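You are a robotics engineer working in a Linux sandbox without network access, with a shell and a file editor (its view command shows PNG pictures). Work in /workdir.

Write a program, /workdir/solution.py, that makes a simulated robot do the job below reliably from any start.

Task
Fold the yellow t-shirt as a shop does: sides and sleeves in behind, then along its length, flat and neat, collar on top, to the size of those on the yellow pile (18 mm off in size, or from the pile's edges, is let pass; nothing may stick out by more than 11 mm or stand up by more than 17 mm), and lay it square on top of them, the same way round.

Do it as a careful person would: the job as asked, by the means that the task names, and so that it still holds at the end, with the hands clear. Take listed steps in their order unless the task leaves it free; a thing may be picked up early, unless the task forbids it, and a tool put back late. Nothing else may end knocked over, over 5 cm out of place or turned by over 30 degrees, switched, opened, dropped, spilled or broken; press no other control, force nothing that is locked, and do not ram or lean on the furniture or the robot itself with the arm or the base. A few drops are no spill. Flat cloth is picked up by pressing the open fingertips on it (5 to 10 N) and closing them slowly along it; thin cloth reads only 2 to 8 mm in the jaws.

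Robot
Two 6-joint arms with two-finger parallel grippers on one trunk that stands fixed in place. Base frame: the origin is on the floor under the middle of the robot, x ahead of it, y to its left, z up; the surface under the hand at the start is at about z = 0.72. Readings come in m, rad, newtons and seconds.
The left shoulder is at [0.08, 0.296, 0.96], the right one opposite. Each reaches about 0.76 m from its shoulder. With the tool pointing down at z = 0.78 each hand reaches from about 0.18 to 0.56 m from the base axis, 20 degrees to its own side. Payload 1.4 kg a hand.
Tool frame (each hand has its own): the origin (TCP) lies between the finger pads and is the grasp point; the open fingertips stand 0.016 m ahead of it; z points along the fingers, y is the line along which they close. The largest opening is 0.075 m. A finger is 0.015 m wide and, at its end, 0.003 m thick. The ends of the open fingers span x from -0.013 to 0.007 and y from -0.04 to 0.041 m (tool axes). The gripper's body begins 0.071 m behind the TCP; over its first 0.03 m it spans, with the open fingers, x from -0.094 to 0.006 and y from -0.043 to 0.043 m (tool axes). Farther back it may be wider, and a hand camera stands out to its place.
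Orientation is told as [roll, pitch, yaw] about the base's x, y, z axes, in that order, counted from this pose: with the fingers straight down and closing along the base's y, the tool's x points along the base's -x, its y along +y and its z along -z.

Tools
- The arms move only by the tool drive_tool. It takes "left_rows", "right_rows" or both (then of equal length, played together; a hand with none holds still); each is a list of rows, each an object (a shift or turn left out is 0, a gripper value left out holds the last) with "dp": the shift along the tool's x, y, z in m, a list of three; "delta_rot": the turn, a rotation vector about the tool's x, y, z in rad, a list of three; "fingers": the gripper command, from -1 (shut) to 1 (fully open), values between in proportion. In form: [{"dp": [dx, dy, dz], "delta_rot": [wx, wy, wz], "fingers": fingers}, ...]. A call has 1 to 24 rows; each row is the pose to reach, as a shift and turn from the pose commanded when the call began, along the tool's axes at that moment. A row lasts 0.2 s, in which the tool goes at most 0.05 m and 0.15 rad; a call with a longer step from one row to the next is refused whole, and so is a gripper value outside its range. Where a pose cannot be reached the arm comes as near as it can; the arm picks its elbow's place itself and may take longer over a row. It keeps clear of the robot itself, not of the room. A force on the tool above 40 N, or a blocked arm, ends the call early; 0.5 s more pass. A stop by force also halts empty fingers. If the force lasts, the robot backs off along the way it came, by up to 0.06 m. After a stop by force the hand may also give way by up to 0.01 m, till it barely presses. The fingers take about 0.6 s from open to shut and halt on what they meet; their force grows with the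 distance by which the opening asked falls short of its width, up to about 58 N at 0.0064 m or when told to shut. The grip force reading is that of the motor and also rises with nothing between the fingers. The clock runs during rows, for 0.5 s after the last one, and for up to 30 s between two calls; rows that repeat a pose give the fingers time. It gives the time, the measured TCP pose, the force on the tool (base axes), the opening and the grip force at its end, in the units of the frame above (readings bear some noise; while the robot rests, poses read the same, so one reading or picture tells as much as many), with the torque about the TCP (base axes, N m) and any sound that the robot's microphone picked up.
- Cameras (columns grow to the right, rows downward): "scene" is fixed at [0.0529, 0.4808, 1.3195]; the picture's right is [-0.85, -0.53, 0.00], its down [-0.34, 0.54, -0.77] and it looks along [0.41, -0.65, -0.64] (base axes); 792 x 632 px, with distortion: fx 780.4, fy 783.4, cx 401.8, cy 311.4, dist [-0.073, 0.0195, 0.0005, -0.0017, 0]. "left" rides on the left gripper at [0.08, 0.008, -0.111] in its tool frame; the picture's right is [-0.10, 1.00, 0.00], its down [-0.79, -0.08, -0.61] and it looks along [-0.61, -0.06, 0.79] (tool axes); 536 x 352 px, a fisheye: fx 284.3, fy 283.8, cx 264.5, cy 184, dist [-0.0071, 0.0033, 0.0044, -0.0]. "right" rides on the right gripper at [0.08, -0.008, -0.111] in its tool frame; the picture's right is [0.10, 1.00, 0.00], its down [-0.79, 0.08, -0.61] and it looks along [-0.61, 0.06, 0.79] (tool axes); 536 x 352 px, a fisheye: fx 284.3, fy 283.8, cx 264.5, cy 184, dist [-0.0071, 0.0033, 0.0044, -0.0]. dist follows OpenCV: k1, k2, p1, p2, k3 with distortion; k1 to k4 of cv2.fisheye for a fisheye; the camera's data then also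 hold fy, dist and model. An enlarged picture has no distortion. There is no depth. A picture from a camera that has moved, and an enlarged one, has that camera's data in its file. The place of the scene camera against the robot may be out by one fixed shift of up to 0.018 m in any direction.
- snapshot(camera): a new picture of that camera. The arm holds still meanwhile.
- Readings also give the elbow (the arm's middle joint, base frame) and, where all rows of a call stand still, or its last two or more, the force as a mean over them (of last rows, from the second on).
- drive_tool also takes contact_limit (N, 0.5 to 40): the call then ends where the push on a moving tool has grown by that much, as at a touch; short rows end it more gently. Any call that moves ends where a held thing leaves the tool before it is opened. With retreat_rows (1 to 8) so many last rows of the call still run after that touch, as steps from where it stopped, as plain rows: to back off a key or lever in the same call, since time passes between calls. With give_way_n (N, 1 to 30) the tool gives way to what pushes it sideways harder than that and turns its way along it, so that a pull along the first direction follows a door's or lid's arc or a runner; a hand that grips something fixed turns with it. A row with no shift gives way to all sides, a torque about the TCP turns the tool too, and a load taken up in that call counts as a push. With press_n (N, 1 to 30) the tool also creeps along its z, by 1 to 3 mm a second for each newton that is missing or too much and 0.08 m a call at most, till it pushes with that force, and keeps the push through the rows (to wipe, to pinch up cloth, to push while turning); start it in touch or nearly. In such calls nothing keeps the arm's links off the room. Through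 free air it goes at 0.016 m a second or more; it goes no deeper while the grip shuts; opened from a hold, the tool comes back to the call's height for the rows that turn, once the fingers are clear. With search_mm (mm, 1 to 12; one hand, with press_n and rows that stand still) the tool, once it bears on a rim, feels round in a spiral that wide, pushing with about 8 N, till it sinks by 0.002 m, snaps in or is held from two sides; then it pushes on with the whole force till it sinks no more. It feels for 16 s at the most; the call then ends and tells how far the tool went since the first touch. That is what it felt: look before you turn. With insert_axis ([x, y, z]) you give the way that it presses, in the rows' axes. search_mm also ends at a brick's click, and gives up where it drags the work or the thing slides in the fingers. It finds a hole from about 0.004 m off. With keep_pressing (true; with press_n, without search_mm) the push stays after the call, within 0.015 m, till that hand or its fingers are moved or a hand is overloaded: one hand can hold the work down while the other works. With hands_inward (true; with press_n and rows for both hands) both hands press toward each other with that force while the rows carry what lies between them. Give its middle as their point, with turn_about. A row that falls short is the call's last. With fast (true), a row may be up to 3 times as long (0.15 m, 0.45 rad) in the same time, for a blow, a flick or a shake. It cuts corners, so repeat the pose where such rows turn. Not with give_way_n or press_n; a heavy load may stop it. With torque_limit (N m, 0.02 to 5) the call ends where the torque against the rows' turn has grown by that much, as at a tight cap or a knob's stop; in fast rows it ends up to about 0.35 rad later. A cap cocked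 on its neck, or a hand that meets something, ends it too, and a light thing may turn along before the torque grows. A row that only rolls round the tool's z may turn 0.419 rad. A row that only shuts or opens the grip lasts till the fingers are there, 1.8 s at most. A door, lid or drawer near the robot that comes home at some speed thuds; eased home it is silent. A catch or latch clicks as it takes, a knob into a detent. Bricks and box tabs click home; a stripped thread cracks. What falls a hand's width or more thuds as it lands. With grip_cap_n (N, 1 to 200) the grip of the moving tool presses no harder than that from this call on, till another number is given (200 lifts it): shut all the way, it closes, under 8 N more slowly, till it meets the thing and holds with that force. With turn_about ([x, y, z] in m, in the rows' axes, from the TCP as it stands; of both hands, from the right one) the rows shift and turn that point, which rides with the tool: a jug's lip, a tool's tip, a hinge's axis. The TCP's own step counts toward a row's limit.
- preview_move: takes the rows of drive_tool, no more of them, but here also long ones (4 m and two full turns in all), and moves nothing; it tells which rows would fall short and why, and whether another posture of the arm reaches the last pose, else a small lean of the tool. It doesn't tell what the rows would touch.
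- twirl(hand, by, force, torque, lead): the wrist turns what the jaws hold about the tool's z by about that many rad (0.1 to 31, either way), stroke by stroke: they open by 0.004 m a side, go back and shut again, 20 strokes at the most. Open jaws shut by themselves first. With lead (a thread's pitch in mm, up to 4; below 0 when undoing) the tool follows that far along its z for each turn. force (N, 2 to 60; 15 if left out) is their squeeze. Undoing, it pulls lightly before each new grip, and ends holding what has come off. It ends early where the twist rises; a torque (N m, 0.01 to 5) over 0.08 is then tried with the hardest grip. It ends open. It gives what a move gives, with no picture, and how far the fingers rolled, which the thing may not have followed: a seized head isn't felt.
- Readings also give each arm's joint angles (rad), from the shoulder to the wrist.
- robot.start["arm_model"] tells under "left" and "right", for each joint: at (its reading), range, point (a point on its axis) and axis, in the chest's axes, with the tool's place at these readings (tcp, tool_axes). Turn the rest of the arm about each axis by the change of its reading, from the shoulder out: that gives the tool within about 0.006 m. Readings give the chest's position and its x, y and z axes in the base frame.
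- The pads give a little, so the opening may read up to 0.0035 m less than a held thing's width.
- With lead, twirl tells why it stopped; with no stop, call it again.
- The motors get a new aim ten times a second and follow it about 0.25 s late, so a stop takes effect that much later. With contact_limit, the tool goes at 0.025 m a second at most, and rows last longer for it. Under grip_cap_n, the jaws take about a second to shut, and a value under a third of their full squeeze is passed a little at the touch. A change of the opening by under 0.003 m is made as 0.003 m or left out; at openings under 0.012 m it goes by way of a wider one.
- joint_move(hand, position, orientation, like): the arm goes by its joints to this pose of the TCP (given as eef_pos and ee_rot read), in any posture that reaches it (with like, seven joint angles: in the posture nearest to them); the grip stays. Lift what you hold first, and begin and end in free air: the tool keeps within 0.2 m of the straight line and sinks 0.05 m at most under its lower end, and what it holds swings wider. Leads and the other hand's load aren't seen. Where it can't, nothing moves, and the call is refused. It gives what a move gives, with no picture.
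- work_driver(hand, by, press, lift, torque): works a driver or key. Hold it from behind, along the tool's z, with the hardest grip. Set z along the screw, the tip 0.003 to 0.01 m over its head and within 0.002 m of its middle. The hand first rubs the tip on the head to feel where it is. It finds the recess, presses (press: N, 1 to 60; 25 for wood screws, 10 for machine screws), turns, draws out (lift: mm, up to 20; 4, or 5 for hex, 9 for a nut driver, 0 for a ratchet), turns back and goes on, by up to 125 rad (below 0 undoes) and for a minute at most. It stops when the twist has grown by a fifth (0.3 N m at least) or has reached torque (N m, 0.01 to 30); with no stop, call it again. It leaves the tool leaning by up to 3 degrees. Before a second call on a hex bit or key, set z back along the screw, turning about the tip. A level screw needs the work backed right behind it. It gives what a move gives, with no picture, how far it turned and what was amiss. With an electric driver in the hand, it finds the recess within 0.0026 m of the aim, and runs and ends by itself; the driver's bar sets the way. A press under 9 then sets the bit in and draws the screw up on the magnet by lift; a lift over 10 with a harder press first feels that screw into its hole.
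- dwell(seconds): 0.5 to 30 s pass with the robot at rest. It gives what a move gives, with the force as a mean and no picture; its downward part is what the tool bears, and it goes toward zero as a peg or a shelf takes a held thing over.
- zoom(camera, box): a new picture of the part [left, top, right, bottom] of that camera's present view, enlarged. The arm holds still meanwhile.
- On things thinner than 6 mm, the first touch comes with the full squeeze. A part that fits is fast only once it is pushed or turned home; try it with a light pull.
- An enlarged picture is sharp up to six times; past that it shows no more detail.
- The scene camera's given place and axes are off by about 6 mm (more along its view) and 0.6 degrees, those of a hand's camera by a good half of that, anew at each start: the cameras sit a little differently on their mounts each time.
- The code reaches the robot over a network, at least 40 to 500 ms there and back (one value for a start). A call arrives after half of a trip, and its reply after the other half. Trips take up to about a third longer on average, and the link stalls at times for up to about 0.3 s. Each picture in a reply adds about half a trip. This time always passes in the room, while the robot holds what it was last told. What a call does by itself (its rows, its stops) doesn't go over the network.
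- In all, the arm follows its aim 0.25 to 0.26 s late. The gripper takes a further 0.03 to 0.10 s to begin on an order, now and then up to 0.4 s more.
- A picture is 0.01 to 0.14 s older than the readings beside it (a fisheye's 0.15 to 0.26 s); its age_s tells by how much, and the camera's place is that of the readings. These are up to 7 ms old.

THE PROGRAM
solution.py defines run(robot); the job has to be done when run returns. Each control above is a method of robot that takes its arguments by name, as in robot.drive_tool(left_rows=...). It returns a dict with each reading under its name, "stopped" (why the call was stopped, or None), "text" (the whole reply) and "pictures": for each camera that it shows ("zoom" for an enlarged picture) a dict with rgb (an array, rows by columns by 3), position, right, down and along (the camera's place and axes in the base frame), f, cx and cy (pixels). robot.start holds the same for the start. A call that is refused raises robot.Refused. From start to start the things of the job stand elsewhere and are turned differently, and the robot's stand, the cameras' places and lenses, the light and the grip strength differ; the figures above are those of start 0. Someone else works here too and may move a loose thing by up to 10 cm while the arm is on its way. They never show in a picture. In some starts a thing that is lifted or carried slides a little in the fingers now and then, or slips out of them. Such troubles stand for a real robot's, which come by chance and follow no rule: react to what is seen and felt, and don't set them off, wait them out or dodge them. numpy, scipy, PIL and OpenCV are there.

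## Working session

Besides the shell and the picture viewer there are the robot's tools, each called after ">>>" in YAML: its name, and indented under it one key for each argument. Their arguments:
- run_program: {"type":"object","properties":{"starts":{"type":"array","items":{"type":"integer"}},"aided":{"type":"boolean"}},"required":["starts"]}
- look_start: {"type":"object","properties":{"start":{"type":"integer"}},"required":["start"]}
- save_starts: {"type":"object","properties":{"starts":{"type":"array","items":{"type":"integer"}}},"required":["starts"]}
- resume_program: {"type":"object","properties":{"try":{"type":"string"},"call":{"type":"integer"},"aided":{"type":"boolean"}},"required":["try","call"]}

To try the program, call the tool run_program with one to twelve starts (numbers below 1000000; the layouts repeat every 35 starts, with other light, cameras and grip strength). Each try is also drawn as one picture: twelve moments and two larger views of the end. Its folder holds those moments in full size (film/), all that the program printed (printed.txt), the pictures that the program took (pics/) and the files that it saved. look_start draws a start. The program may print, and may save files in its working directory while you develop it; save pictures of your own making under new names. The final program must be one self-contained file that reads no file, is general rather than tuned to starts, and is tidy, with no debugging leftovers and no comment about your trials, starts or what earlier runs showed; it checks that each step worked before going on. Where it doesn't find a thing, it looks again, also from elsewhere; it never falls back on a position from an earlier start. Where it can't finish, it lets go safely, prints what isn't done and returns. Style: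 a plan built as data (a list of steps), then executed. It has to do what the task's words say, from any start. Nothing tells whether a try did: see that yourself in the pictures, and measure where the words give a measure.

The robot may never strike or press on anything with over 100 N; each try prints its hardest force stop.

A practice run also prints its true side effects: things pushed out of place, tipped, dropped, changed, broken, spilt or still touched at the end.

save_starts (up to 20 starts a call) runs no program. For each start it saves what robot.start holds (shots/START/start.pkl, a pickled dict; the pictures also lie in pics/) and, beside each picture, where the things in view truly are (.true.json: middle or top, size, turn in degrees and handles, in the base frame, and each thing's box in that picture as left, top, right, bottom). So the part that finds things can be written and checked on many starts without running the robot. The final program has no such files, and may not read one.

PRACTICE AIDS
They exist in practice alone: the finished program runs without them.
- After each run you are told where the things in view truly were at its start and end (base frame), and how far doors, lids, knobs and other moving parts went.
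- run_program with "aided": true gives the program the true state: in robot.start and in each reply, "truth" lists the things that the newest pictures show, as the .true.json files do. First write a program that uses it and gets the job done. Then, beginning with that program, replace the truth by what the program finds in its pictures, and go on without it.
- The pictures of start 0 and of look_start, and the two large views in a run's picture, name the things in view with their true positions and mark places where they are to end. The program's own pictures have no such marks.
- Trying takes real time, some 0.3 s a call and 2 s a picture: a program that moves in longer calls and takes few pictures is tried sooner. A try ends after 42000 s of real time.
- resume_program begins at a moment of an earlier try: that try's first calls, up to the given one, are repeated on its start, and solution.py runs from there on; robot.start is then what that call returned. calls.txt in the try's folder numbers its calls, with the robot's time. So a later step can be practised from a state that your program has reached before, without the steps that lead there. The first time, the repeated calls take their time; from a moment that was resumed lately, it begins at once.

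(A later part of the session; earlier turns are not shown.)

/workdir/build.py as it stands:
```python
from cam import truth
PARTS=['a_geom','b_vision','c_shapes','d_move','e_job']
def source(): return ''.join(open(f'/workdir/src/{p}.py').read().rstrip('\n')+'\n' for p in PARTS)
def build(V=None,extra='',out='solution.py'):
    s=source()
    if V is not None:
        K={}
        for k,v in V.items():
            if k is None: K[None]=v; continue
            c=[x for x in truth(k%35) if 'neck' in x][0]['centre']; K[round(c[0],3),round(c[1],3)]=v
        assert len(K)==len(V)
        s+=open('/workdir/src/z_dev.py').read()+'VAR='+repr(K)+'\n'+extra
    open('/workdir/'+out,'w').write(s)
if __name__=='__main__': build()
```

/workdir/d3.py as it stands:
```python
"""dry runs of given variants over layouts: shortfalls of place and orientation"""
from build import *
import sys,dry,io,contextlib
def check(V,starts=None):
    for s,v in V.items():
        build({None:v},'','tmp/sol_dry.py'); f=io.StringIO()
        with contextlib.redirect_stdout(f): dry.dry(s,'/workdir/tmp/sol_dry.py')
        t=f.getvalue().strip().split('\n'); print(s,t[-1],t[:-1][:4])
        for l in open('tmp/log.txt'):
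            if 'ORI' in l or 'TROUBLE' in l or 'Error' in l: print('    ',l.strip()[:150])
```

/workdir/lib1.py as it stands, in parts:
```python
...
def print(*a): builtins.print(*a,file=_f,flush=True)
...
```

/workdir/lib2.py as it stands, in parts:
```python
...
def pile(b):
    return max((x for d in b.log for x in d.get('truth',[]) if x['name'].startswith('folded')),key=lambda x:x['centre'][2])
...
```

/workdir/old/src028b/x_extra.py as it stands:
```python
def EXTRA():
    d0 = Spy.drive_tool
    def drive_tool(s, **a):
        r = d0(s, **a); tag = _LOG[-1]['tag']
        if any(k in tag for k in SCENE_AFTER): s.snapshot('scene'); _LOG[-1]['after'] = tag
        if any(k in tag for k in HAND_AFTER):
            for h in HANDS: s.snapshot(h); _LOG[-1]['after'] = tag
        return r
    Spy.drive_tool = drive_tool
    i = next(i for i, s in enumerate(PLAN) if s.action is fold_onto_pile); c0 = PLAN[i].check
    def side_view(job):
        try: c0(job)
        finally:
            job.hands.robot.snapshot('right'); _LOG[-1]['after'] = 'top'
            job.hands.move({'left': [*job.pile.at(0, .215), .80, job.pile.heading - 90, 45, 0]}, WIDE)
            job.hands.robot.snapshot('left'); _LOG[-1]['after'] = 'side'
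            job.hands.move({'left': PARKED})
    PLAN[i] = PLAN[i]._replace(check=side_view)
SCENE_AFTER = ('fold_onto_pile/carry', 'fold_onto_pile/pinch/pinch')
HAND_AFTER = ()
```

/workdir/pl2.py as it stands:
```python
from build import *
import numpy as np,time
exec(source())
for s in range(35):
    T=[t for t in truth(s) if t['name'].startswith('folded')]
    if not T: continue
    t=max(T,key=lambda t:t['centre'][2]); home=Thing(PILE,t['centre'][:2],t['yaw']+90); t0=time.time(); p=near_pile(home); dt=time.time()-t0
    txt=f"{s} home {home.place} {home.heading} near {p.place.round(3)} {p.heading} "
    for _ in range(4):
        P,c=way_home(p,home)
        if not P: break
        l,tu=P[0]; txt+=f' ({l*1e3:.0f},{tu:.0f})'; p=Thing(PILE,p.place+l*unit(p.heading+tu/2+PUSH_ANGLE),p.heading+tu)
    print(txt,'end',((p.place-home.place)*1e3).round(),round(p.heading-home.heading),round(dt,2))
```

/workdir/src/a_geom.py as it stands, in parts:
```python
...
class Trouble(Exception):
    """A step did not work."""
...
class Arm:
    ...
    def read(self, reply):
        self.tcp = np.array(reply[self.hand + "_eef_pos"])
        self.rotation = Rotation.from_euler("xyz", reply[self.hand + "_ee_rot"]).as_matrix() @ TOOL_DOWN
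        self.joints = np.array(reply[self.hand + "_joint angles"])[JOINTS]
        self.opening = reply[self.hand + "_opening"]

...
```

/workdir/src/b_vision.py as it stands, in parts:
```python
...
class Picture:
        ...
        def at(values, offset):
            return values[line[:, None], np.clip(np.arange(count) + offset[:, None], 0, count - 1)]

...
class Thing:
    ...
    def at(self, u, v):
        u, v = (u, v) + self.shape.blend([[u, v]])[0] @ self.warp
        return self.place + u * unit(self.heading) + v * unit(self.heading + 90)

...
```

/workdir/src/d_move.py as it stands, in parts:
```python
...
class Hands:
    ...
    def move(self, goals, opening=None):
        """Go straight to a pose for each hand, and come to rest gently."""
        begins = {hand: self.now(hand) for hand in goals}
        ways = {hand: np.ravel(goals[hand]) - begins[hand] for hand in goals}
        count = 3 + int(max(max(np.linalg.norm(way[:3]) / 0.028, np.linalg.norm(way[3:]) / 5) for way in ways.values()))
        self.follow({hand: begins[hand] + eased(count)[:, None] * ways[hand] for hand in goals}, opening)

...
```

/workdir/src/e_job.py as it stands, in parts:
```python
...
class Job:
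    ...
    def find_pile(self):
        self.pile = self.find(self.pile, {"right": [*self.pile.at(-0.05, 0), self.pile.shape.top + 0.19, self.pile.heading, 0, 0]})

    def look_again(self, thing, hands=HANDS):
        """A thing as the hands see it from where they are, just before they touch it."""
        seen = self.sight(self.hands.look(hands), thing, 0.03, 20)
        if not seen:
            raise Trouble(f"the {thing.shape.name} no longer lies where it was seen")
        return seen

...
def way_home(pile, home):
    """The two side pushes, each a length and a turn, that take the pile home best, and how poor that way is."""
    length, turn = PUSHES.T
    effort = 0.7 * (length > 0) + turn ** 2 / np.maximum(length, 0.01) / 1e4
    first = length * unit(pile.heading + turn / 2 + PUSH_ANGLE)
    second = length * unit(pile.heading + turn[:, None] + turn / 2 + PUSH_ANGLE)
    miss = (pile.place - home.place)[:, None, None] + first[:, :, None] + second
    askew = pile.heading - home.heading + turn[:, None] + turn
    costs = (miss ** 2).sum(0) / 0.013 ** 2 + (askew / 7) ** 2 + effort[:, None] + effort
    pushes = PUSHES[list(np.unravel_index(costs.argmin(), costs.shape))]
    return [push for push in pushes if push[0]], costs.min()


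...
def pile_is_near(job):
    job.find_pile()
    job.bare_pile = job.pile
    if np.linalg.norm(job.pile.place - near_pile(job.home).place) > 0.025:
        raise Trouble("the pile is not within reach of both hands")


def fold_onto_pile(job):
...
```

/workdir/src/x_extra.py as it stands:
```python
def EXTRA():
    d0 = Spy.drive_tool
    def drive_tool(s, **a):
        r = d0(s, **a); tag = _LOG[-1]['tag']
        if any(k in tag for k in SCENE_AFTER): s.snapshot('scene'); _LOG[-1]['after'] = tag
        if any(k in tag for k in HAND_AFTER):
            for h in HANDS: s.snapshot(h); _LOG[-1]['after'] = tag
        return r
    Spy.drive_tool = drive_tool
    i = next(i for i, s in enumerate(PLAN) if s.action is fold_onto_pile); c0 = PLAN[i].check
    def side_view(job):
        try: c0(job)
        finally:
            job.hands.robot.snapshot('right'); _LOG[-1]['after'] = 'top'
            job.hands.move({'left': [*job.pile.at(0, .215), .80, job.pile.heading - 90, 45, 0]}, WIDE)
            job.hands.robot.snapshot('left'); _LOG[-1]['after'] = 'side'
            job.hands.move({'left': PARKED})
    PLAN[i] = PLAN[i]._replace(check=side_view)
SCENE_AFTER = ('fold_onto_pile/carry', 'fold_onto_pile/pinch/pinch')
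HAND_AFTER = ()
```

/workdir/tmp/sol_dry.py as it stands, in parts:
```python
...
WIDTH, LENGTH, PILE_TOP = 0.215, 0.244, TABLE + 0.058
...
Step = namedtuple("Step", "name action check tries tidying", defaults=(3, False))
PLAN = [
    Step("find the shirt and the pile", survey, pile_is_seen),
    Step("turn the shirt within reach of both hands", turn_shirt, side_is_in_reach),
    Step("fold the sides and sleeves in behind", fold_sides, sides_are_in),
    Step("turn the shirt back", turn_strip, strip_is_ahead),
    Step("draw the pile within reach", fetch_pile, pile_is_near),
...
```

```bash
cd /workdir && sed -i 's|np.maximum(length, 0.01) / 1e4|np.maximum(length, 0.01) / 4000|' src/e_job.py && python pl2.py && python - <<'EOF'
import d3
d3.check({s:{} for s in range(35)})
EOF
```

```text
0 home [ 0.345 -0.345] -3.0 near [ 0.375 -0.21 ] -9.0  (60,-9) (75,11) end [10.  1.] -4 0.18
1 home [ 0.438 -0.461] -5.0 near [ 0.405 -0.21 ] 3.0  (75,4) (180,-9) end [ 0. -2.] 3 0.16
2 home [ 0.418 -0.409] -5.0 near [ 0.405 -0.21 ] 0.0  (105,0) (90,-4) end [-1.  4.] 0 0.16
3 home [ 0.475 -0.548] 2.0 near [ 0.405 -0.21 ] 3.0  (165,8) (180,-9) end [-2. -0.] 0 0.17
4 home [ 0.31  -0.403] 0.0 near [ 0.375 -0.21 ] -15.0  (105,-16) (105,26) end [ 8. -9.] -4 0.18
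5 home [ 0.328 -0.399] 14.0 near [ 0.375 -0.21 ] -15.0  (105,-10) (90,32) end [10. -2.] -8 0.17
6 home [ 0.469 -0.378] 5.0 near [ 0.42 -0.21] 6.0  (90,9) (90,-9) end [-2. -6.] 1 0.18
7 home [ 0.405 -0.291] -6.0 near [ 0.405 -0.21 ] -3.0  (75,-4) end [-0.  6.] -1 0.18
8 home [ 0.352 -0.369] 3.0 near [ 0.375 -0.21 ] -6.0  (90,-9) (75,15) end [10. -5.] -3 0.17
10 home [ 0.416 -0.48 ] -1.0 near [ 0.39 -0.21] 0.0  (105,0) (165,0) end [-5.  1.] 1 0.17
11 home [ 0.359 -0.447] -1.0 near [ 0.375 -0.21 ] -6.0  (90,-4) (150,8) end [ 4. -3.] -2 0.17
12 home [ 0.442 -0.472] 9.0 near [ 0.39 -0.21] 3.0  (90,4) (180,0) end [ 1. -3.] -2 0.17
13 home [ 0.343 -0.514] 14.0 near [ 0.375 -0.21 ] -6.0  (150,-15) (150,30) end [5. 6.] -5 0.17
14 home [ 0.336 -0.34 ] -2.0 near [ 0.375 -0.21 ] -12.0  (60,-9) (75,15) end [15. -3.] -4 0.17
15 home [ 0.333 -0.498] -2.0 near [ 0.375 -0.21 ] -6.0  (135,-14) (150,15) end [3. 6.] -2 0.17
16 home [ 0.355 -0.312] 16.0 near [ 0.375 -0.21 ] -9.0  (60,0) (45,18) end [19. -3.] -7 0.17
17 home [ 0.325 -0.448] -4.0 near [ 0.375 -0.21 ] -9.0  (135,-14) (105,16) end [5. 2.] -3 0.17
18 home [ 0.326 -0.405] -4.0 near [ 0.375 -0.21 ] -9.0  (105,-16) (90,18) end [9. 4.] -3 0.17
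19 home [ 0.347 -0.449] 14.0 near [ 0.375 -0.21 ] -9.0  (105,-10) (135,27) end [7. 1.] -6 0.17
20 home [ 0.366 -0.451] 2.0 near [ 0.375 -0.21 ] -3.0  (135,-7) (105,10) end [5. 1.] -1 0.17
21 home [ 0.433 -0.379] 3.0 near [ 0.405 -0.21 ] 3.0  (165,0) end [-6.  5.] 0 0.16
22 home [ 0.315 -0.384] -10.0 near [ 0.375 -0.21 ] -12.0  (105,-16) (75,15) end [12.  1.] -3 0.16
23 home [ 0.354 -0.401] 11.0 near [ 0.375 -0.21 ] -6.0  (105,-10) (90,22) end [ 7. -3.] -5 0.17
24 home [ 0.357 -0.349] -14.0 near [ 0.375 -0.21 ] -6.0  (135,-7) end [7. 4.] 1 0.17
25 home [ 0.365 -0.403] 8.0 near [ 0.375 -0.21 ] -6.0  (90,-4) (105,16) end [ 8. -2.] -3 0.16
26 home [ 0.483 -0.343] 4.0 near [ 0.435 -0.21 ] 6.0  (60,9) (75,-8) end [-12.   3.] 4 0.17
27 home [ 0.383 -0.418] -3.0 near [ 0.39 -0.21] -3.0  (120,-6) (90,4) end [ 0. -2.] -2 0.17
28 home [ 0.314 -0.41 ] -6.0 near [ 0.375 -0.21 ] -12.0  (105,-16) (105,16) end [ 5. -2.] -6 0.17
30 home [ 0.396 -0.445] -16.0 near [ 0.39 -0.21] 0.0  (105,0) (135,-14) end [-3. -5.] 2 0.17
31 home [ 0.37  -0.311] -5.0 near [ 0.375 -0.21 ] -6.0  (105,0) end [ 2. -4.] -1 0.17
32 home [ 0.321 -0.368] -7.0 near [ 0.375 -0.21 ] -12.0  (75,-15) (90,14) end [10. -1.] -6 0.17
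33 home [ 0.353 -0.329] 3.0 near [ 0.375 -0.21 ] -9.0  (75,-4) (45,11) end [12. -0.] -4 0.16
34 home [ 0.316 -0.333] -6.0 near [ 0.375 -0.21 ] -15.0  (75,-15) (60,18) end [19. -6.] -6 0.16
0 0 clock 153 cpu 3.2 []
1 1 clock 158 cpu 2.8 []
     ORI left turn_shirt/turn/slide/move/follow/<genexpr>/_aims 10 [  0.56   0.16   0.8  -46.17   0.     0.  ]
     ORI left turn_shirt/turn/slide/press/move/follow/<genexpr>/_aims 10 [  0.56   0.16   0.79 -46.17   0.     0.  ]
2 2 clock 155 cpu 3.0 []
3 3 clock 165 cpu 3.7 []
     ORI right turn_shirt/find_shirt/find/move/follow/<genexpr>/_aims 28 [ 0.42 -0.54  0.96  2.77  0.    0.  ]
     ORI left turn_shirt/turn/slide/move/follow/<genexpr>/_aims 26 [  0.61   0.08   0.8  -48.14   0.     0.  ]
     ORI left turn_shirt/turn/slide/press/move/follow/<genexpr>/_aims 25 [  0.61   0.08   0.79 -48.14   0.     0.  ]
     ORI left turn_shirt/turn/slide/follow/<genexpr>/_aims 23 [  0.61   0.09   0.73 -47.05   0.     0.  ]
     ORI right fetch_pile/move/follow/<genexpr>/_aims 17 [ 0.43 -0.55  0.96  2.    0.    0.  ]
     ORI right return_pile/find_pile/find/move/follow/<genexpr>/_aims 13 [ 0.43 -0.55  0.99  2.25  0.    0.  ]
4 4 clock 157 cpu 2.7 []
     ORI right return_pile/push_pile/move/follow/<genexpr>/_aims 18 [  0.44  -0.08   0.86  79.5  -15.     0.  ]
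5 5 clock 156 cpu 2.9 []
6 6 clock 140 cpu 2.3 []
7 7 clock 137 cpu 2.3 []
     ORI left turn_shirt/turn/slide/move/follow/<genexpr>/_aims 15 [  0.61   0.28   0.8  -43.44   0.     0.  ]
     ORI left turn_shirt/turn/slide/press/move/follow/<genexpr>/_aims 15 [  0.61   0.28   0.79 -43.44   0.     0.  ]
     ORI left turn_shirt/turn/slide/follow/<genexpr>/_aims 13 [  0.61   0.29   0.73 -42.33   0.     0.  ]
     ORI right turn_shirt/turn/slide/move/follow/<genexpr>/_aims 10 [ 0.5  -0.03  0.8  13.    0.    0.  ]
     ORI right side_is_in_reach/find_shirt/find/move/follow/<genexpr>/_aims 9 [ 0.5  -0.03  0.8  13.16  0.    0.  ]
8 8 clock 154 cpu 2.5 []
     ORI left turn_shirt/turn/slide/move/follow/<genexpr>/_aims 16 [  0.61   0.26   0.8  -40.65   0.     0.  ]
     ORI left turn_shirt/turn/slide/press/move/follow/<genexpr>/_aims 16 [  0.61   0.26   0.79 -40.65   0.     0.  ]
     ORI left turn_shirt/turn/slide/follow/<genexpr>/_aims 14 [  0.61   0.26   0.73 -39.6    0.     0.  ]
9 9 clock 163 cpu 3.4 []
     ORI left turn_shirt/turn/slide/move/follow/<genexpr>/_aims 10 [  0.58   0.27   0.8  -36.86   0.     0.  ]
     ORI left turn_shirt/turn/slide/press/move/follow/<genexpr>/_aims 9 [  0.58   0.27   0.79 -36.86   0.     0.  ]
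     ORI right return_pile/find_pile/find/move/follow/<genexpr>/_aims 10 [ 0.4  -0.55  0.99  7.5   0.    0.  ]
10 10 clock 158 cpu 2.5 []
     ORI left turn_shirt/turn/slide/move/follow/<genexpr>/_aims 13 [  0.57   0.17   0.8  -37.28   0.     0.  ]
     ORI left turn_shirt/turn/slide/press/move/follow/<genexpr>/_aims 12 [  0.57   0.17   0.79 -37.28   0.     0.  ]
     ORI left turn_shirt/turn/slide/follow/<genexpr>/_aims 10 [  0.57   0.17   0.73 -36.17   0.     0.  ]
11 11 clock 158 cpu 2.6 []
     ORI left turn_shirt/turn/slide/move/follow/<genexpr>/_aims 12 [  0.58   0.18   0.8  -48.63   0.     0.  ]
     ORI left turn_shirt/turn/slide/press/move/follow/<genexpr>/_aims 12 [  0.58   0.18   0.79 -48.63   0.     0.  ]
     ORI left turn_shirt/turn/slide/follow/<genexpr>/_aims 10 [  0.57   0.18   0.73 -47.64   0.     0.  ]
12 12 clock 158 cpu 2.9 []
     ORI left turn_shirt/turn/slide/move/follow/<genexpr>/_aims 10 [  0.55   0.15   0.8  -36.92   0.     0.  ]
     ORI left turn_shirt/turn/slide/press/move/follow/<genexpr>/_aims 10 [  0.55   0.15   0.79 -36.92   0.     0.  ]
13 13 clock 161 cpu 2.5 []
     ORI left turn_shirt/turn/slide/move/follow/<genexpr>/_aims 16 [  0.56   0.09   0.8  -43.14   0.     0.  ]
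     ORI left turn_shirt/turn/slide/press/move/follow/<genexpr>/_aims 16 [  0.56   0.09   0.79 -43.14   0.     0.  ]
     ORI left turn_shirt/turn/slide/follow/<genexpr>/_aims 14 [  0.56   0.1    0.73 -42.04   0.     0.  ]
14 14 clock 153 cpu 2.5 []
15 15 clock 160 cpu 2.6 []
     ORI left turn_shirt/turn/slide/move/follow/<genexpr>/_aims 15 [  0.56   0.1    0.8  -41.72   0.     0.  ]
     ORI left turn_shirt/turn/slide/press/move/follow/<genexpr>/_aims 15 [  0.56   0.1    0.79 -41.72   0.     0.  ]
     ORI left turn_shirt/turn/slide/follow/<genexpr>/_aims 13 [  0.56   0.1    0.73 -40.64   0.     0.  ]
16 16 clock 153 cpu 2.4 []
17 17 clock 157 cpu 2.5 []
18 18 clock 155 cpu 3.1 []
19 19 clock 157 cpu 4.0 []
20 20 clock 157 cpu 4.0 []
21 21 clock 140 cpu 2.4 []
22 22 clock 156 cpu 4.0 []
     ORI left turn_shirt/turn/slide/move/follow/<genexpr>/_aims 13 [  0.58   0.18   0.8  -44.15   0.     0.  ]
     ORI left turn_shirt/turn/slide/press/move/follow/<genexpr>/_aims 12 [  0.58   0.18   0.79 -44.15   0.     0.  ]
     ORI left turn_shirt/turn/slide/follow/<genexpr>/_aims 10 [  0.58   0.19   0.73 -43.03   0.     0.  ]
     ORI right return_pile/push_pile/move/follow/<genexpr>/_aims 17 [ 4.40e-01 -7.00e-02  8.60e-01  8.25e+01 -1.50e+01  0.00e+00]
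23 23 clock 156 cpu 2.5 []
24 24 clock 137 cpu 2.6 []
25 25 clock 155 cpu 2.8 []
26 26 clock 154 cpu 2.6 []
     ORI right turn_shirt/turn/slide/move/follow/<genexpr>/_aims 11 [ 0.5  -0.03  0.8  13.    0.    0.  ]
     ORI right side_is_in_reach/find_shirt/find/move/follow/<genexpr>/_aims 10 [ 0.5  -0.03  0.8  13.16  0.    0.  ]
27 27 clock 156 cpu 2.5 []
     ORI left turn_shirt/turn/slide/move/follow/<genexpr>/_aims 10 [  0.57   0.19   0.8  -42.43   0.     0.  ]
     ORI left turn_shirt/turn/slide/press/move/follow/<genexpr>/_aims 9 [  0.57   0.19   0.79 -42.43   0.     0.  ]
28 28 clock 157 cpu 2.8 []
     ORI left turn_shirt/turn/slide/move/follow/<genexpr>/_aims 14 [  0.59   0.2    0.8  -47.24   0.     0.  ]
     ORI left turn_shirt/turn/slide/press/move/follow/<genexpr>/_aims 14 [  0.59   0.2    0.79 -47.24   0.     0.  ]
     ORI left turn_shirt/turn/slide/follow/<genexpr>/_aims 12 [  0.59   0.2    0.73 -46.17   0.     0.  ]
29 29 clock 163 cpu 2.7 []
     ORI right return_pile/find_pile/find/move/follow/<genexpr>/_aims 10 [ 0.4  -0.55  0.99  7.5   0.    0.  ]
30 30 clock 157 cpu 3.3 []
     ORI left turn_shirt/turn/slide/move/follow/<genexpr>/_aims 15 [  0.57   0.12   0.8  -43.67   0.     0.  ]
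     ORI left turn_shirt/turn/slide/press/move/follow/<genexpr>/_aims 14 [  0.57   0.12   0.79 -43.67   0.     0.  ]
     ORI left turn_shirt/turn/slide/follow/<genexpr>/_aims 12 [  0.57   0.13   0.73 -42.55   0.     0.  ]
31 31 clock 136 cpu 2.9 []
     ORI left turn_shirt/turn/slide/move/follow/<genexpr>/_aims 12 [  0.59   0.27   0.8  -33.9    0.     0.  ]
     ORI left turn_shirt/turn/slide/press/move/follow/<genexpr>/_aims 12 [  0.59   0.27   0.79 -33.9    0.     0.  ]
32 32 clock 153 cpu 3.0 []
33 33 clock 153 cpu 3.1 []
     ORI left turn_shirt/turn/slide/move/follow/<genexpr>/_aims 12 [  0.59   0.26   0.8  -45.16   0.     0.  ]
     ORI left turn_shirt/turn/slide/press/move/follow/<genexpr>/_aims 12 [  0.59   0.26   0.79 -45.16   0.     0.  ]
     ORI left turn_shirt/turn/slide/follow/<genexpr>/_aims 10 [  0.59   0.26   0.73 -44.13   0.     0.  ]
34 34 clock 154 cpu 2.8 []
     ORI right return_pile/push_pile/move/follow/<genexpr>/_aims 12 [  0.44  -0.08   0.86  79.5  -15.     0.  ]
```

```bash
cd /workdir && cat > mk15.py <<'EOF'
from build import *
build({None:{}},'''
def EXTRA():
    def hover(job):
        job.find_pile()
        job.hands.move({"right": [*job.pile.at(-0.02, 0), PILE_TOP + 0.09, job.pile.heading, 0, 0]})
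        p = job.look_again(job.pile, ["right"]); builtins.print(((p.place-job.pile.place)*1e3).round(), round(p.heading-job.pile.heading,1), p.edge_count, round(p.agreement,2))
    PLAN[1:] = [Step('hover', hover, lambda job: None)]
''')
EOF
python mk15.py
```

```text
(no output)
```

>>> run_program:
  starts: [3,9,34,13,30,7]
  aided: true

```text
start 3: the program ran to its end; ended at 14 s after 14 calls; force stops 0; side effects: none; picture: runs/029_start3/film.png
truly, at the start (base frame, m): yellow t-shirt middle [0.506, -0.073, 0.722], its own corners (two of the hem, then the upper outer ends) [[0.275, 0.144, 0.722], [0.223, -0.217, 0.723], [0.593, -0.363, 0.723], [0.67, 0.18, 0.723]], the middle of its top edge [0.728, -0.105, 0.722], 100% lying open; folded yellow t-shirt middle [0.475, -0.548, 0.772], turned -88.0 degrees; folded yellow t-shirt middle [0.488, -0.547, 0.751], turned -87.0 degrees; folded yellow t-shirt middle [0.479, -0.544, 0.73], turned -90.0 degrees; red tape gun middle [0.414, 0.364, 0.749], turned 10.0 degrees
truly, at the end (base frame, m): yellow t-shirt middle [0.506, -0.073, 0.722], its own corners (two of the hem, then the upper outer ends) [[0.275, 0.144, 0.722], [0.223, -0.217, 0.723], [0.593, -0.363, 0.723], [0.67, 0.18, 0.723]], the middle of its top edge [0.728, -0.105, 0.722], 100% lying open; folded yellow t-shirt middle [0.475, -0.548, 0.772], turned -88.0 degrees; folded yellow t-shirt middle [0.488, -0.547, 0.751], turned -87.0 degrees; folded yellow t-shirt middle [0.479, -0.544, 0.73], turned -90.0 degrees; red tape gun middle [0.414, 0.364, 0.749], turned 10.0 degrees
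[4. 2.] 0.0 42 0.95

start 9: the program ran to its end; ended at 13 s after 14 calls; force stops 0; side effects: none; picture: runs/029_start9/film.png
truly, at the start (base frame, m): yellow t-shirt middle [0.504, 0.095, 0.722], its own corners (two of the hem, then the upper outer ends) [[0.235, 0.264, 0.722], [0.255, -0.101, 0.723], [0.645, -0.172, 0.722], [0.616, 0.376, 0.722]], the middle of its top edge [0.728, 0.108, 0.722], 100% lying open; red tape gun middle [0.414, 0.514, 0.749], turned 10.0 degrees
truly, at the end (base frame, m): yellow t-shirt middle [0.504, 0.095, 0.722], its own corners (two of the hem, then the upper outer ends) [[0.235, 0.264, 0.722], [0.255, -0.101, 0.723], [0.645, -0.172, 0.722], [0.616, 0.376, 0.722]], the middle of its top edge [0.728, 0.108, 0.722], 100% lying open; folded yellow t-shirt middle [0.514, -0.382, 0.772], turned -91.0 degrees; folded yellow t-shirt middle [0.517, -0.38, 0.73], turned -92.0 degrees; red tape gun middle [0.414, 0.514, 0.749], turned 10.0 degrees
[5. 2.] 0.3 50 0.98

start 34: the program ran to its end; ended at 14 s after 14 calls; force stops 0; side effects: none; picture: runs/029_start34/film.png
truly, at the start (base frame, m): yellow t-shirt middle [0.439, 0.097, 0.722], its own corners (two of the hem, then the upper outer ends) [[0.173, 0.27, 0.722], [0.187, -0.095, 0.723], [0.576, -0.172, 0.723], [0.555, 0.376, 0.723]], the middle of its top edge [0.663, 0.106, 0.722], 100% lying open; folded yellow t-shirt middle [0.316, -0.333, 0.772], turned -96.0 degrees; red tape gun middle [0.364, 0.514, 0.749], turned 10.0 degrees; folded yellow t-shirt middle [0.324, -0.34, 0.751], turned -95.0 degrees; folded yellow t-shirt middle [0.319, -0.336, 0.73], turned -98.0 degrees
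truly, at the end (base frame, m): yellow t-shirt middle [0.439, 0.097, 0.722], its own corners (two of the hem, then the upper outer ends) [[0.173, 0.27, 0.722], [0.187, -0.095, 0.723], [0.576, -0.172, 0.723], [0.555, 0.376, 0.723]], the middle of its top edge [0.663, 0.106, 0.722], 100% lying open; folded yellow t-shirt middle [0.316, -0.333, 0.772], turned -96.0 degrees; folded yellow t-shirt middle [0.324, -0.34, 0.751], turned -95.0 degrees; folded yellow t-shirt middle [0.319, -0.336, 0.73], turned -98.0 degrees; red tape gun middle [0.364, 0.514, 0.749], turned 10.0 degrees
[9. 1.] 0.1 45 0.94

start 13: the program ran to its end; ended at 13 s after 14 calls; force stops 0; side effects: none; picture: runs/029_start13/film.png
truly, at the start (base frame, m): yellow t-shirt middle [0.471, -0.071, 0.722], its own corners (two of the hem, then the upper outer ends) [[0.222, 0.126, 0.722], [0.202, -0.239, 0.723], [0.583, -0.352, 0.723], [0.612, 0.196, 0.723]], the middle of its top edge [0.695, -0.083, 0.722], 100% lying open; folded yellow t-shirt middle [0.343, -0.514, 0.772], turned -76.0 degrees; folded yellow t-shirt middle [0.355, -0.508, 0.751], turned -75.0 degrees; folded yellow t-shirt middle [0.348, -0.504, 0.73], turned -77.0 degrees; red tape gun middle [0.364, 0.364, 0.749], turned 10.0 degrees
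truly, at the end (base frame, m): yellow t-shirt middle [0.471, -0.071, 0.722], its own corners (two of the hem, then the upper outer ends) [[0.222, 0.126, 0.722], [0.202, -0.239, 0.723], [0.583, -0.352, 0.723], [0.612, 0.196, 0.723]], the middle of its top edge [0.695, -0.083, 0.722], 100% lying open; folded yellow t-shirt middle [0.343, -0.514, 0.772], turned -76.0 degrees; folded yellow t-shirt middle [0.355, -0.508, 0.751], turned -75.0 degrees; folded yellow t-shirt middle [0.348, -0.504, 0.73], turned -77.0 degrees; red tape gun middle [0.364, 0.364, 0.749], turned 10.0 degrees
[6. 3.] 0.2 44 0.94

start 30: the program ran to its end; ended at 14 s after 14 calls; force stops 0; side effects: none; picture: runs/029_start30/film.png
truly, at the start (base frame, m): yellow t-shirt middle [0.475, -0.042, 0.722], its own corners (two of the hem, then the upper outer ends) [[0.227, 0.157, 0.722], [0.204, -0.207, 0.723], [0.584, -0.324, 0.723], [0.619, 0.224, 0.723]], the middle of its top edge [0.699, -0.056, 0.722], 100% lying open; folded yellow t-shirt middle [0.396, -0.445, 0.772], turned -106.0 degrees; folded yellow t-shirt middle [0.404, -0.456, 0.751], turned -105.0 degrees; folded yellow t-shirt middle [0.4, -0.447, 0.73], turned -107.0 degrees
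truly, at the end (base frame, m): yellow t-shirt middle [0.475, -0.042, 0.722], its own corners (two of the hem, then the upper outer ends) [[0.227, 0.157, 0.722], [0.204, -0.207, 0.723], [0.584, -0.324, 0.723], [0.619, 0.224, 0.723]], the middle of its top edge [0.699, -0.056, 0.722], 100% lying open; folded yellow t-shirt middle [0.396, -0.445, 0.772], turned -106.0 degrees; folded yellow t-shirt middle [0.404, -0.456, 0.751], turned -105.0 degrees; folded yellow t-shirt middle [0.4, -0.447, 0.73], turned -107.0 degrees; red tape gun middle [0.414, 0.414, 0.749], turned 10.0 degrees
[8. 1.] 0.1 53 0.95

start 7: the program ran to its end; ended at 13 s after 14 calls; force stops 0; side effects: none; picture: runs/029_start7/film.png
truly, at the start (base frame, m): yellow t-shirt middle [0.52, 0.118, 0.722], its own corners (two of the hem, then the upper outer ends) [[0.272, 0.316, 0.722], [0.25, -0.048, 0.723], [0.63, -0.163, 0.722], [0.663, 0.385, 0.723]], the middle of its top edge [0.744, 0.105, 0.722], 100% lying open; folded yellow t-shirt middle [0.405, -0.291, 0.772], turned -96.0 degrees; folded yellow t-shirt middle [0.414, -0.297, 0.751], turned -95.0 degrees; folded yellow t-shirt middle [0.408, -0.293, 0.73], turned -98.0 degrees; red tape gun middle [0.414, 0.564, 0.749], turned 10.0 degrees
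truly, at the end (base frame, m): yellow t-shirt middle [0.52, 0.118, 0.722], its own corners (two of the hem, then the upper outer ends) [[0.272, 0.316, 0.722], [0.25, -0.048, 0.723], [0.63, -0.163, 0.722], [0.663, 0.385, 0.723]], the middle of its top edge [0.744, 0.105, 0.722], 100% lying open; folded yellow t-shirt middle [0.405, -0.291, 0.772], turned -96.0 degrees; folded yellow t-shirt middle [0.414, -0.297, 0.751], turned -95.0 degrees; folded yellow t-shirt middle [0.408, -0.293, 0.73], turned -98.0 degrees
[ 7. -0.] -0.0 48 0.94
```

```bash
cd /workdir && python - <<'EOF'
def sub(f,a,b):
    s=open(f).read(); assert s.count(a)==1,(f,a,s.count(a)); open(f,'w').write(s.replace(a,b))
sub('src/e_job.py','''    job.hands.move({"right": [*job.pile.at(-0.02, 0), PILE_TOP + 0.09, job.pile.heading, 0, 0]})
    pile = job.look_again(job.pile, ["right"])
''','''    pile = job.pile
    job.hands.move({"right": [*pile.at(-0.02, 0), PILE_TOP + 0.09, pile.heading, 0, 0]})
    if np.linalg.norm(job.look_again(pile, ["right"]).place - pile.place) > 0.025:
        raise Trouble("the pile has been moved")
''')
EOF
cat > mk16.py <<'EOF'
from build import *
build({None:{}},open('src/x_extra.py').read())
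EOF
python -c "
import d3; d3.check({5:{}})" && python mk16.py && cp -r src old/src030
```

```text
5 5 clock 156 cpu 2.7 []
```

>>> run_program:
  starts: [422,461,500,537,574,610,648,686,724,760,801,837]
  aided: true

```text
start 422: the program ran to its end; ended at 200 s after 98 calls; force stops 0; side effects: none; picture: runs/030_start422/film.png
truly, at the start (base frame, m): yellow t-shirt middle [0.48, 0.045, 0.722], its own corners (two of the hem, then the upper outer ends) [[0.203, 0.2, 0.722], [0.24, -0.163, 0.723], [0.634, -0.215, 0.723], [0.578, 0.331, 0.723]], the middle of its top edge [0.703, 0.068, 0.722], 100% lying open; red tape gun middle [0.364, 0.464, 0.749], turned 10.0 degrees; folded yellow t-shirt middle [0.418, -0.409, 0.772], turned -95.0 degrees; folded yellow t-shirt middle [0.427, -0.414, 0.751], turned -94.0 degrees; folded yellow t-shirt middle [0.421, -0.411, 0.73], turned -97.0 degrees
truly, at the end (base frame, m): yellow t-shirt middle [0.395, -0.402, 0.794], its own corners (two of the hem, then the upper outer ends) [[0.503, -0.382, 0.79], [0.501, -0.467, 0.787], [0.466, -0.37, 0.793], [0.447, -0.43, 0.797]], the middle of its top edge [0.514, -0.401, 0.786], 28% lying open; folded yellow t-shirt middle [0.407, -0.394, 0.772], turned -93.0 degrees; folded yellow t-shirt middle [0.417, -0.401, 0.751], turned -92.0 degrees; folded yellow t-shirt middle [0.411, -0.398, 0.73], turned -95.0 degrees; red tape gun middle [0.364, 0.464, 0.749], turned 10.0 degrees
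truly, parts that move: brown carton right top flap turns from 90 (shut) to 0 (open) degrees: -0 at the start, -0 to -0 on the way, -0 at the end

start 461: the program ran to its end; ended at 194 s after 104 calls; force stops 0; side effects: none; picture: runs/030_start461/film.png
truly, at the start (base frame, m): yellow t-shirt middle [0.437, 0.103, 0.722], its own corners (two of the hem, then the upper outer ends) [[0.177, 0.284, 0.722], [0.178, -0.081, 0.723], [0.565, -0.171, 0.723], [0.563, 0.378, 0.723]], the middle of its top edge [0.661, 0.104, 0.722], 100% lying open; folded yellow t-shirt middle [0.469, -0.378, 0.772], turned -85.0 degrees; folded yellow t-shirt middle [0.482, -0.373, 0.751], turned -84.0 degrees; folded yellow t-shirt middle [0.475, -0.371, 0.73], turned -86.0 degrees; red tape gun middle [0.364, 0.514, 0.749], turned 10.0 degrees
truly, at the end (base frame, m): yellow t-shirt middle [0.442, -0.378, 0.796], its own corners (two of the hem, then the upper outer ends) [[0.511, -0.319, 0.785], [0.537, -0.408, 0.793], [0.533, -0.377, 0.796], [0.484, -0.363, 0.787]], the middle of its top edge [0.571, -0.355, 0.784], 31% lying open; folded yellow t-shirt middle [0.457, -0.379, 0.772], turned -82.0 degrees; folded yellow t-shirt middle [0.469, -0.374, 0.751], turned -80.0 degrees; folded yellow t-shirt middle [0.463, -0.37, 0.73], turned -83.0 degrees; red tape gun middle [0.364, 0.514, 0.749], turned 10.0 degrees
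truly, parts that move: brown carton right top flap turns from 90 (shut) to 0 (open) degrees: -0 at the start, -0 to -0 on the way, -0 at the end

start 500: the program ran to its end; ended at 206 s after 104 calls; force stops 0; side effects: none; picture: runs/030_start500/film.png
truly, at the start (base frame, m): yellow t-shirt middle [0.497, -0.004, 0.722], its own corners (two of the hem, then the upper outer ends) [[0.229, 0.166, 0.722], [0.246, -0.198, 0.723], [0.636, -0.272, 0.723], [0.611, 0.276, 0.723]], the middle of its top edge [0.721, 0.007, 0.722], 100% lying open; folded yellow t-shirt middle [0.416, -0.48, 0.772], turned -91.0 degrees; folded yellow t-shirt middle [0.425, -0.482, 0.751], turned -90.0 degrees; folded yellow t-shirt middle [0.419, -0.479, 0.73], turned -93.0 degrees; red tape gun middle [0.364, 0.414, 0.749], turned 10.0 degrees
truly, at the end (base frame, m): yellow t-shirt middle [0.393, -0.492, 0.797], its own corners (two of the hem, then the upper outer ends) [[0.476, -0.45, 0.788], [0.464, -0.54, 0.79], [0.442, -0.468, 0.787], [0.457, -0.522, 0.804]], the middle of its top edge [0.521, -0.504, 0.784], 30% lying open; folded yellow t-shirt middle [0.404, -0.478, 0.772], turned -88.0 degrees; folded yellow t-shirt middle [0.417, -0.478, 0.751], turned -87.0 degrees; red tape gun middle [0.364, 0.414, 0.749], turned 10.0 degrees; folded yellow t-shirt middle [0.409, -0.475, 0.73], turned -89.0 degrees; brown carton right wall middle [0.34, 0.645, 0.724], turned to 2.0 degrees (shut 90.0, open 0.0); brown carton right bottom flap middle [0.258, 0.645, 0.724], turned to -0.0 degrees (shut 90.0, open 0.0)
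truly, parts that move: brown carton right wall turns from 90 (shut) to 0 (open) degrees: 2 at the start, 2 to 2 on the way, 2 at the end; brown carton right top flap turns from 90 (shut) to 0 (open) degrees: -0 at the start, -0 to -0 on the way, -0 at the end; brown carton right bottom flap turns from 90 (shut) to 0 (open) degrees: -0 at the start, -0 to -0 on the way, -0 at the end; brown carton back wall turns from 90 (shut) to 0 (open) degrees: 178 at the start, 178 to 178 on the way, 178 at the end; brown carton back top flap turns from 90 (shut) to 0 (open) degrees: 0 at the start, 0 to 0 on the way, 0 at the end

start 537: the program ran to its end; ended at 185 s after 104 calls; force stops 0; side effects: none; picture: runs/030_start537/film.png
truly, at the start (base frame, m): yellow t-shirt middle [0.479, -0.027, 0.722], its own corners (two of the hem, then the upper outer ends) [[0.21, 0.141, 0.722], [0.23, -0.223, 0.723], [0.62, -0.294, 0.723], [0.591, 0.254, 0.723]], the middle of its top edge [0.703, -0.015, 0.722], 100% lying open; folded yellow t-shirt middle [0.442, -0.472, 0.772], turned -81.0 degrees; folded yellow t-shirt middle [0.454, -0.467, 0.751], turned -80.0 degrees; folded yellow t-shirt middle [0.447, -0.463, 0.73], turned -82.0 degrees; red tape gun middle [0.414, 0.414, 0.749], turned 10.0 degrees
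truly, at the end (base frame, m): yellow t-shirt middle [0.423, -0.477, 0.797], its own corners (two of the hem, then the upper outer ends) [[0.496, -0.42, 0.802], [0.525, -0.506, 0.789], [0.466, -0.47, 0.791], [0.494, -0.497, 0.808]], the middle of its top edge [0.549, -0.479, 0.784], 29% lying open; folded yellow t-shirt middle [0.431, -0.462, 0.772], turned -81.0 degrees; folded yellow t-shirt middle [0.444, -0.457, 0.751], turned -80.0 degrees; red tape gun middle [0.414, 0.414, 0.749], turned 10.0 degrees; folded yellow t-shirt middle [0.437, -0.454, 0.73], turned -82.0 degrees; brown carton right bottom flap middle [0.308, 0.645, 0.724], turned to -0.0 degrees (shut 90.0, open 0.0); brown carton right wall middle [0.39, 0.645, 0.724], turned to 2.0 degrees (shut 90.0, open 0.0)
truly, parts that move: brown carton right wall turns from 90 (shut) to 0 (open) degrees: 2 at the start, 2 to 2 on the way, 2 at the end; brown carton right bottom flap turns from 90 (shut) to 0 (open) degrees: -0 at the start, -0 to -0 on the way, -0 at the end; brown carton right top flap turns from 90 (shut) to 0 (open) degrees: -0 at the start, -0 to -0 on the way, -0 at the end

start 574: the program ran to its end; ended at 173 s after 104 calls; force stops 0; side effects: none; picture: runs/030_start574/film.png
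truly, at the start (base frame, m): yellow t-shirt middle [0.466, 0.065, 0.722], its own corners (two of the hem, then the upper outer ends) [[0.199, 0.237, 0.722], [0.214, -0.128, 0.723], [0.604, -0.204, 0.723], [0.581, 0.345, 0.723]], the middle of its top edge [0.69, 0.074, 0.722], 100% lying open; folded yellow t-shirt middle [0.336, -0.34, 0.772], turned -92.0 degrees; folded yellow t-shirt middle [0.346, -0.342, 0.751], turned -91.0 degrees; folded yellow t-shirt middle [0.339, -0.339, 0.73], turned -93.0 degrees
truly, at the end (base frame, m): yellow t-shirt middle [0.332, -0.347, 0.797], its own corners (two of the hem, then the upper outer ends) [[0.441, -0.306, 0.791], [0.422, -0.377, 0.8], [0.38, -0.36, 0.787], [0.384, -0.39, 0.814]], the middle of its top edge [0.451, -0.37, 0.784], 28% lying open; folded yellow t-shirt middle [0.342, -0.338, 0.772], turned -94.0 degrees; folded yellow t-shirt middle [0.351, -0.343, 0.751], turned -93.0 degrees; folded yellow t-shirt middle [0.345, -0.34, 0.73], turned -96.0 degrees; red tape gun middle [0.364, 0.514, 0.749], turned 10.0 degrees

start 610: the program ran to its end; ended at 206 s after 104 calls; force stops 0; side effects: none; picture: runs/030_start610/film.png
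truly, at the start (base frame, m): yellow t-shirt middle [0.473, -0.069, 0.722], its own corners (two of the hem, then the upper outer ends) [[0.219, 0.121, 0.722], [0.208, -0.244, 0.723], [0.591, -0.348, 0.723], [0.608, 0.201, 0.723]], the middle of its top edge [0.697, -0.076, 0.722], 100% lying open; folded yellow t-shirt middle [0.333, -0.498, 0.772], turned -92.0 degrees; folded yellow t-shirt middle [0.342, -0.501, 0.751], turned -91.0 degrees; folded yellow t-shirt middle [0.336, -0.497, 0.73], turned -94.0 degrees; red tape gun middle [0.364, 0.364, 0.749], turned 10.0 degrees
truly, at the end (base frame, m): yellow t-shirt middle [0.34, -0.486, 0.797], its own corners (two of the hem, then the upper outer ends) [[0.424, -0.45, 0.792], [0.434, -0.528, 0.787], [0.398, -0.488, 0.794], [0.39, -0.507, 0.809]], the middle of its top edge [0.465, -0.494, 0.783], 29% lying open; folded yellow t-shirt middle [0.348, -0.485, 0.772], turned -93.0 degrees; red tape gun middle [0.364, 0.364, 0.749], turned 10.0 degrees; folded yellow t-shirt middle [0.357, -0.489, 0.751], turned -92.0 degrees; folded yellow t-shirt middle [0.352, -0.488, 0.73], turned -95.0 degrees
truly, parts that move: brown carton right top flap turns from 90 (shut) to 0 (open) degrees: -0 at the start, -0 to -0 on the way, -0 at the end; brown carton right bottom flap turns from 90 (shut) to 0 (open) degrees: -0 at the start, -0 to -0 on the way, -0 at the end; brown carton right wall turns from 90 (shut) to 0 (open) degrees: 2 at the start, 2 to 2 on the way, 2 at the end; brown carton back bottom flap turns from 90 (shut) to 0 (open) degrees: 0 at the start, 0 to 0 on the way, 0 at the end; brown carton back wall turns from 90 (shut) to 0 (open) degrees: 178 at the start, 178 to 178 on the way, 178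 at the end; brown carton back top flap turns from 90 (shut) to 0 (open) degrees: 0 at the start, 0 to 0 on the way, 0 at the end

start 648: the program ran to its end; ended at 253 s after 121 calls; force stops 0; side effects: none; picture: runs/030_start648/film.png
truly, at the start (base frame, m): yellow t-shirt middle [0.468, 0.053, 0.722], its own corners (two of the hem, then the upper outer ends) [[0.215, 0.244, 0.722], [0.202, -0.121, 0.723], [0.586, -0.226, 0.723], [0.604, 0.322, 0.723]], the middle of its top edge [0.692, 0.045, 0.722], 100% lying open; folded yellow t-shirt middle [0.326, -0.405, 0.772], turned -94.0 degrees; folded yellow t-shirt middle [0.335, -0.409, 0.751], turned -93.0 degrees; folded yellow t-shirt middle [0.329, -0.406, 0.73], turned -96.0 degrees; red tape gun middle [0.364, 0.464, 0.749], turned 10.0 degrees
truly, at the end (base frame, m): yellow t-shirt middle [0.346, -0.406, 0.795], its own corners (two of the hem, then the upper outer ends) [[0.425, -0.371, 0.785], [0.398, -0.454, 0.79], [0.41, -0.429, 0.783], [0.408, -0.457, 0.798]], the middle of its top edge [0.471, -0.421, 0.759], 30% lying open; folded yellow t-shirt middle [0.331, -0.402, 0.772], turned -110.0 degrees; folded yellow t-shirt middle [0.353, -0.413, 0.751], turned -107.0 degrees; folded yellow t-shirt middle [0.349, -0.398, 0.73], turned -111.0 degrees; red tape gun middle [0.364, 0.464, 0.749], turned 10.0 degrees
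truly, parts that move: brown carton right top flap turns from 90 (shut) to 0 (open) degrees: -0 at the start, -0 to -0 on the way, -0 at the end

start 686: the program ran to its end; ended at 157 s after 98 calls; force stops 0; side effects: none; picture: runs/030_start686/film.png
truly, at the start (base frame, m): yellow t-shirt middle [0.468, 0.095, 0.722], its own corners (two of the hem, then the upper outer ends) [[0.22, 0.293, 0.722], [0.198, -0.071, 0.723], [0.578, -0.186, 0.723], [0.611, 0.362, 0.723]], the middle of its top edge [0.692, 0.082, 0.722], 100% lying open; folded yellow t-shirt middle [0.433, -0.379, 0.772], turned -87.0 degrees; folded yellow t-shirt middle [0.446, -0.376, 0.751], turned -86.0 degrees; folded yellow t-shirt middle [0.439, -0.373, 0.73], turned -88.0 degrees; red tape gun middle [0.364, 0.514, 0.749], turned 10.0 degrees
truly, at the end (base frame, m): yellow t-shirt middle [0.415, -0.38, 0.795], its own corners (two of the hem, then the upper outer ends) [[0.483, -0.314, 0.796], [0.513, -0.411, 0.803], [0.474, -0.373, 0.788], [0.481, -0.338, 0.795]], the middle of its top edge [0.535, -0.371, 0.784], 30% lying open; folded yellow t-shirt middle [0.429, -0.379, 0.772], turned -83.0 degrees; folded yellow t-shirt middle [0.442, -0.374, 0.751], turned -82.0 degrees; folded yellow t-shirt middle [0.435, -0.371, 0.73], turned -84.0 degrees; red tape gun middle [0.364, 0.514, 0.749], turned 10.0 degrees
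truly, parts that move: brown carton right top flap turns from 90 (shut) to 0 (open) degrees: -0 at the start, -0 to -0 on the way, -0 at the end

start 724: the program ran to its end; ended at 177 s after 104 calls; force stops 0; side effects: none; picture: runs/030_start724/film.png
truly, at the start (base frame, m): yellow t-shirt middle [0.443, 0.09, 0.722], its own corners (two of the hem, then the upper outer ends) [[0.175, 0.259, 0.722], [0.193, -0.105, 0.723], [0.583, -0.177, 0.723], [0.556, 0.371, 0.723]], the middle of its top edge [0.667, 0.102, 0.722], 100% lying open; folded yellow t-shirt middle [0.357, -0.349, 0.772], turned -104.0 degrees; folded yellow t-shirt middle [0.365, -0.36, 0.751], turned -103.0 degrees; folded yellow t-shirt middle [0.361, -0.351, 0.73], turned -105.0 degrees; red tape gun middle [0.364, 0.514, 0.749], turned 10.0 degrees
truly, at the end (base frame, m): yellow t-shirt middle [0.378, -0.36, 0.794], its own corners (two of the hem, then the upper outer ends) [[0.496, -0.332, 0.789], [0.451, -0.411, 0.799], [0.434, -0.36, 0.789], [0.449, -0.389, 0.807]], the middle of its top edge [0.491, -0.392, 0.778], 28% lying open; folded yellow t-shirt middle [0.374, -0.353, 0.772], turned -103.0 degrees; folded yellow t-shirt middle [0.382, -0.365, 0.751], turned -102.0 degrees; folded yellow t-shirt middle [0.378, -0.358, 0.73], turned -105.0 degrees
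truly, parts that move: brown carton right top flap turns from 90 (shut) to 0 (open) degrees: -0 at the start, -0 to -0 on the way, -0 at the end

start 760: the program ran to its end; ended at 179 s after 104 calls; force stops 0; side effects: none; picture: runs/030_start760/film.png
truly, at the start (base frame, m): yellow t-shirt middle [0.455, 0.025, 0.722], its own corners (two of the hem, then the upper outer ends) [[0.177, 0.178, 0.722], [0.216, -0.184, 0.723], [0.611, -0.234, 0.723], [0.551, 0.311, 0.723]], the middle of its top edge [0.678, 0.049, 0.722], 100% lying open; folded yellow t-shirt middle [0.365, -0.403, 0.772], turned -82.0 degrees; folded yellow t-shirt middle [0.378, -0.398, 0.751], turned -81.0 degrees; folded yellow t-shirt middle [0.371, -0.394, 0.73], turned -84.0 degrees
truly, at the end (base frame, m): yellow t-shirt middle [0.389, -0.395, 0.798], its own corners (two of the hem, then the upper outer ends) [[0.453, -0.339, 0.801], [0.458, -0.423, 0.795], [0.437, -0.401, 0.804], [0.461, -0.416, 0.805]], the middle of its top edge [0.511, -0.375, 0.784], 29% lying open; folded yellow t-shirt middle [0.395, -0.397, 0.772], turned -86.0 degrees; folded yellow t-shirt middle [0.408, -0.394, 0.751], turned -85.0 degrees; folded yellow t-shirt middle [0.402, -0.393, 0.73], turned -88.0 degrees; red tape gun middle [0.364, 0.464, 0.749], turned 10.0 degrees
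truly, parts that move: brown carton right top flap turns from 90 (shut) to 0 (open) degrees: -0 at the start, -0 to -0 on the way, -0 at the end

start 801: the program ran to its end; ended at 163 s after 98 calls; force stops 0; side effects: none; picture: runs/030_start801/film.png
truly, at the start (base frame, m): yellow t-shirt middle [0.522, 0.096, 0.722], its own corners (two of the hem, then the upper outer ends) [[0.244, 0.25, 0.722], [0.283, -0.113, 0.723], [0.677, -0.164, 0.723], [0.619, 0.382, 0.723]], the middle of its top edge [0.745, 0.119, 0.722], 100% lying open; folded yellow t-shirt middle [0.37, -0.311, 0.772], turned -95.0 degrees; folded yellow t-shirt middle [0.379, -0.316, 0.751], turned -94.0 degrees; folded yellow t-shirt middle [0.373, -0.313, 0.73], turned -96.0 degrees
truly, at the end (base frame, m): yellow t-shirt middle [0.36, -0.326, 0.789], its own corners (two of the hem, then the upper outer ends) [[0.47, -0.24, 0.79], [0.43, -0.453, 0.722], [0.455, -0.367, 0.783], [0.423, -0.334, 0.794]], the middle of its top edge [0.487, -0.335, 0.784], 33% lying open; folded yellow t-shirt middle [0.37, -0.315, 0.772], turned -94.0 degrees; folded yellow t-shirt middle [0.379, -0.319, 0.751], turned -93.0 degrees; folded yellow t-shirt middle [0.373, -0.316, 0.73], turned -95.0 degrees; red tape gun middle [0.414, 0.514, 0.749], turned 10.0 degrees
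truly, parts that move: brown carton right wall turns from 90 (shut) to 0 (open) degrees: 2 at the start, 2 to 2 on the way, 2 at the end; brown carton right top flap turns from 90 (shut) to 0 (open) degrees: -0 at the start, -0 to -0 on the way, -0 at the end; brown carton back top flap turns from 90 (shut) to 0 (open) degrees: 0 at the start, 0 to 0 on the way, 0 at the end; brown carton right bottom flap turns from 90 (shut) to 0 (open) degrees: -0 at the start, -0 to -0 on the way, -0 at the end

start 837: the program ran to its end; ended at 195 s after 104 calls; force stops 0; side effects: none; picture: runs/030_start837/film.png
truly, at the start (base frame, m): yellow t-shirt middle [0.45, 0.039, 0.722], its own corners (two of the hem, then the upper outer ends) [[0.172, 0.192, 0.722], [0.212, -0.171, 0.723], [0.606, -0.22, 0.723], [0.546, 0.325, 0.723]], the middle of its top edge [0.673, 0.063, 0.722], 100% lying open; folded yellow t-shirt middle [0.321, -0.368, 0.772], turned -97.0 degrees; folded yellow t-shirt middle [0.33, -0.375, 0.751], turned -96.0 degrees; folded yellow t-shirt middle [0.325, -0.371, 0.73], turned -98.0 degrees; red tape gun middle [0.364, 0.464, 0.749], turned 10.0 degrees
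truly, at the end (base frame, m): yellow t-shirt middle [0.323, -0.378, 0.795], its own corners (two of the hem, then the upper outer ends) [[0.411, -0.336, 0.796], [0.391, -0.431, 0.797], [0.394, -0.378, 0.797], [0.38, -0.411, 0.808]], the middle of its top edge [0.447, -0.405, 0.781], 31% lying open; folded yellow t-shirt middle [0.328, -0.374, 0.772], turned -101.0 degrees; folded yellow t-shirt middle [0.337, -0.385, 0.751], turned -100.0 degrees; folded yellow t-shirt middle [0.332, -0.381, 0.73], turned -102.0 degrees; red tape gun middle [0.364, 0.464, 0.749], turned 10.0 degrees
truly, parts that move: brown carton right top flap turns from 90 (shut) to 0 (open) degrees: -0 at the start, -0 to -0 on the way, -0 at the end
```

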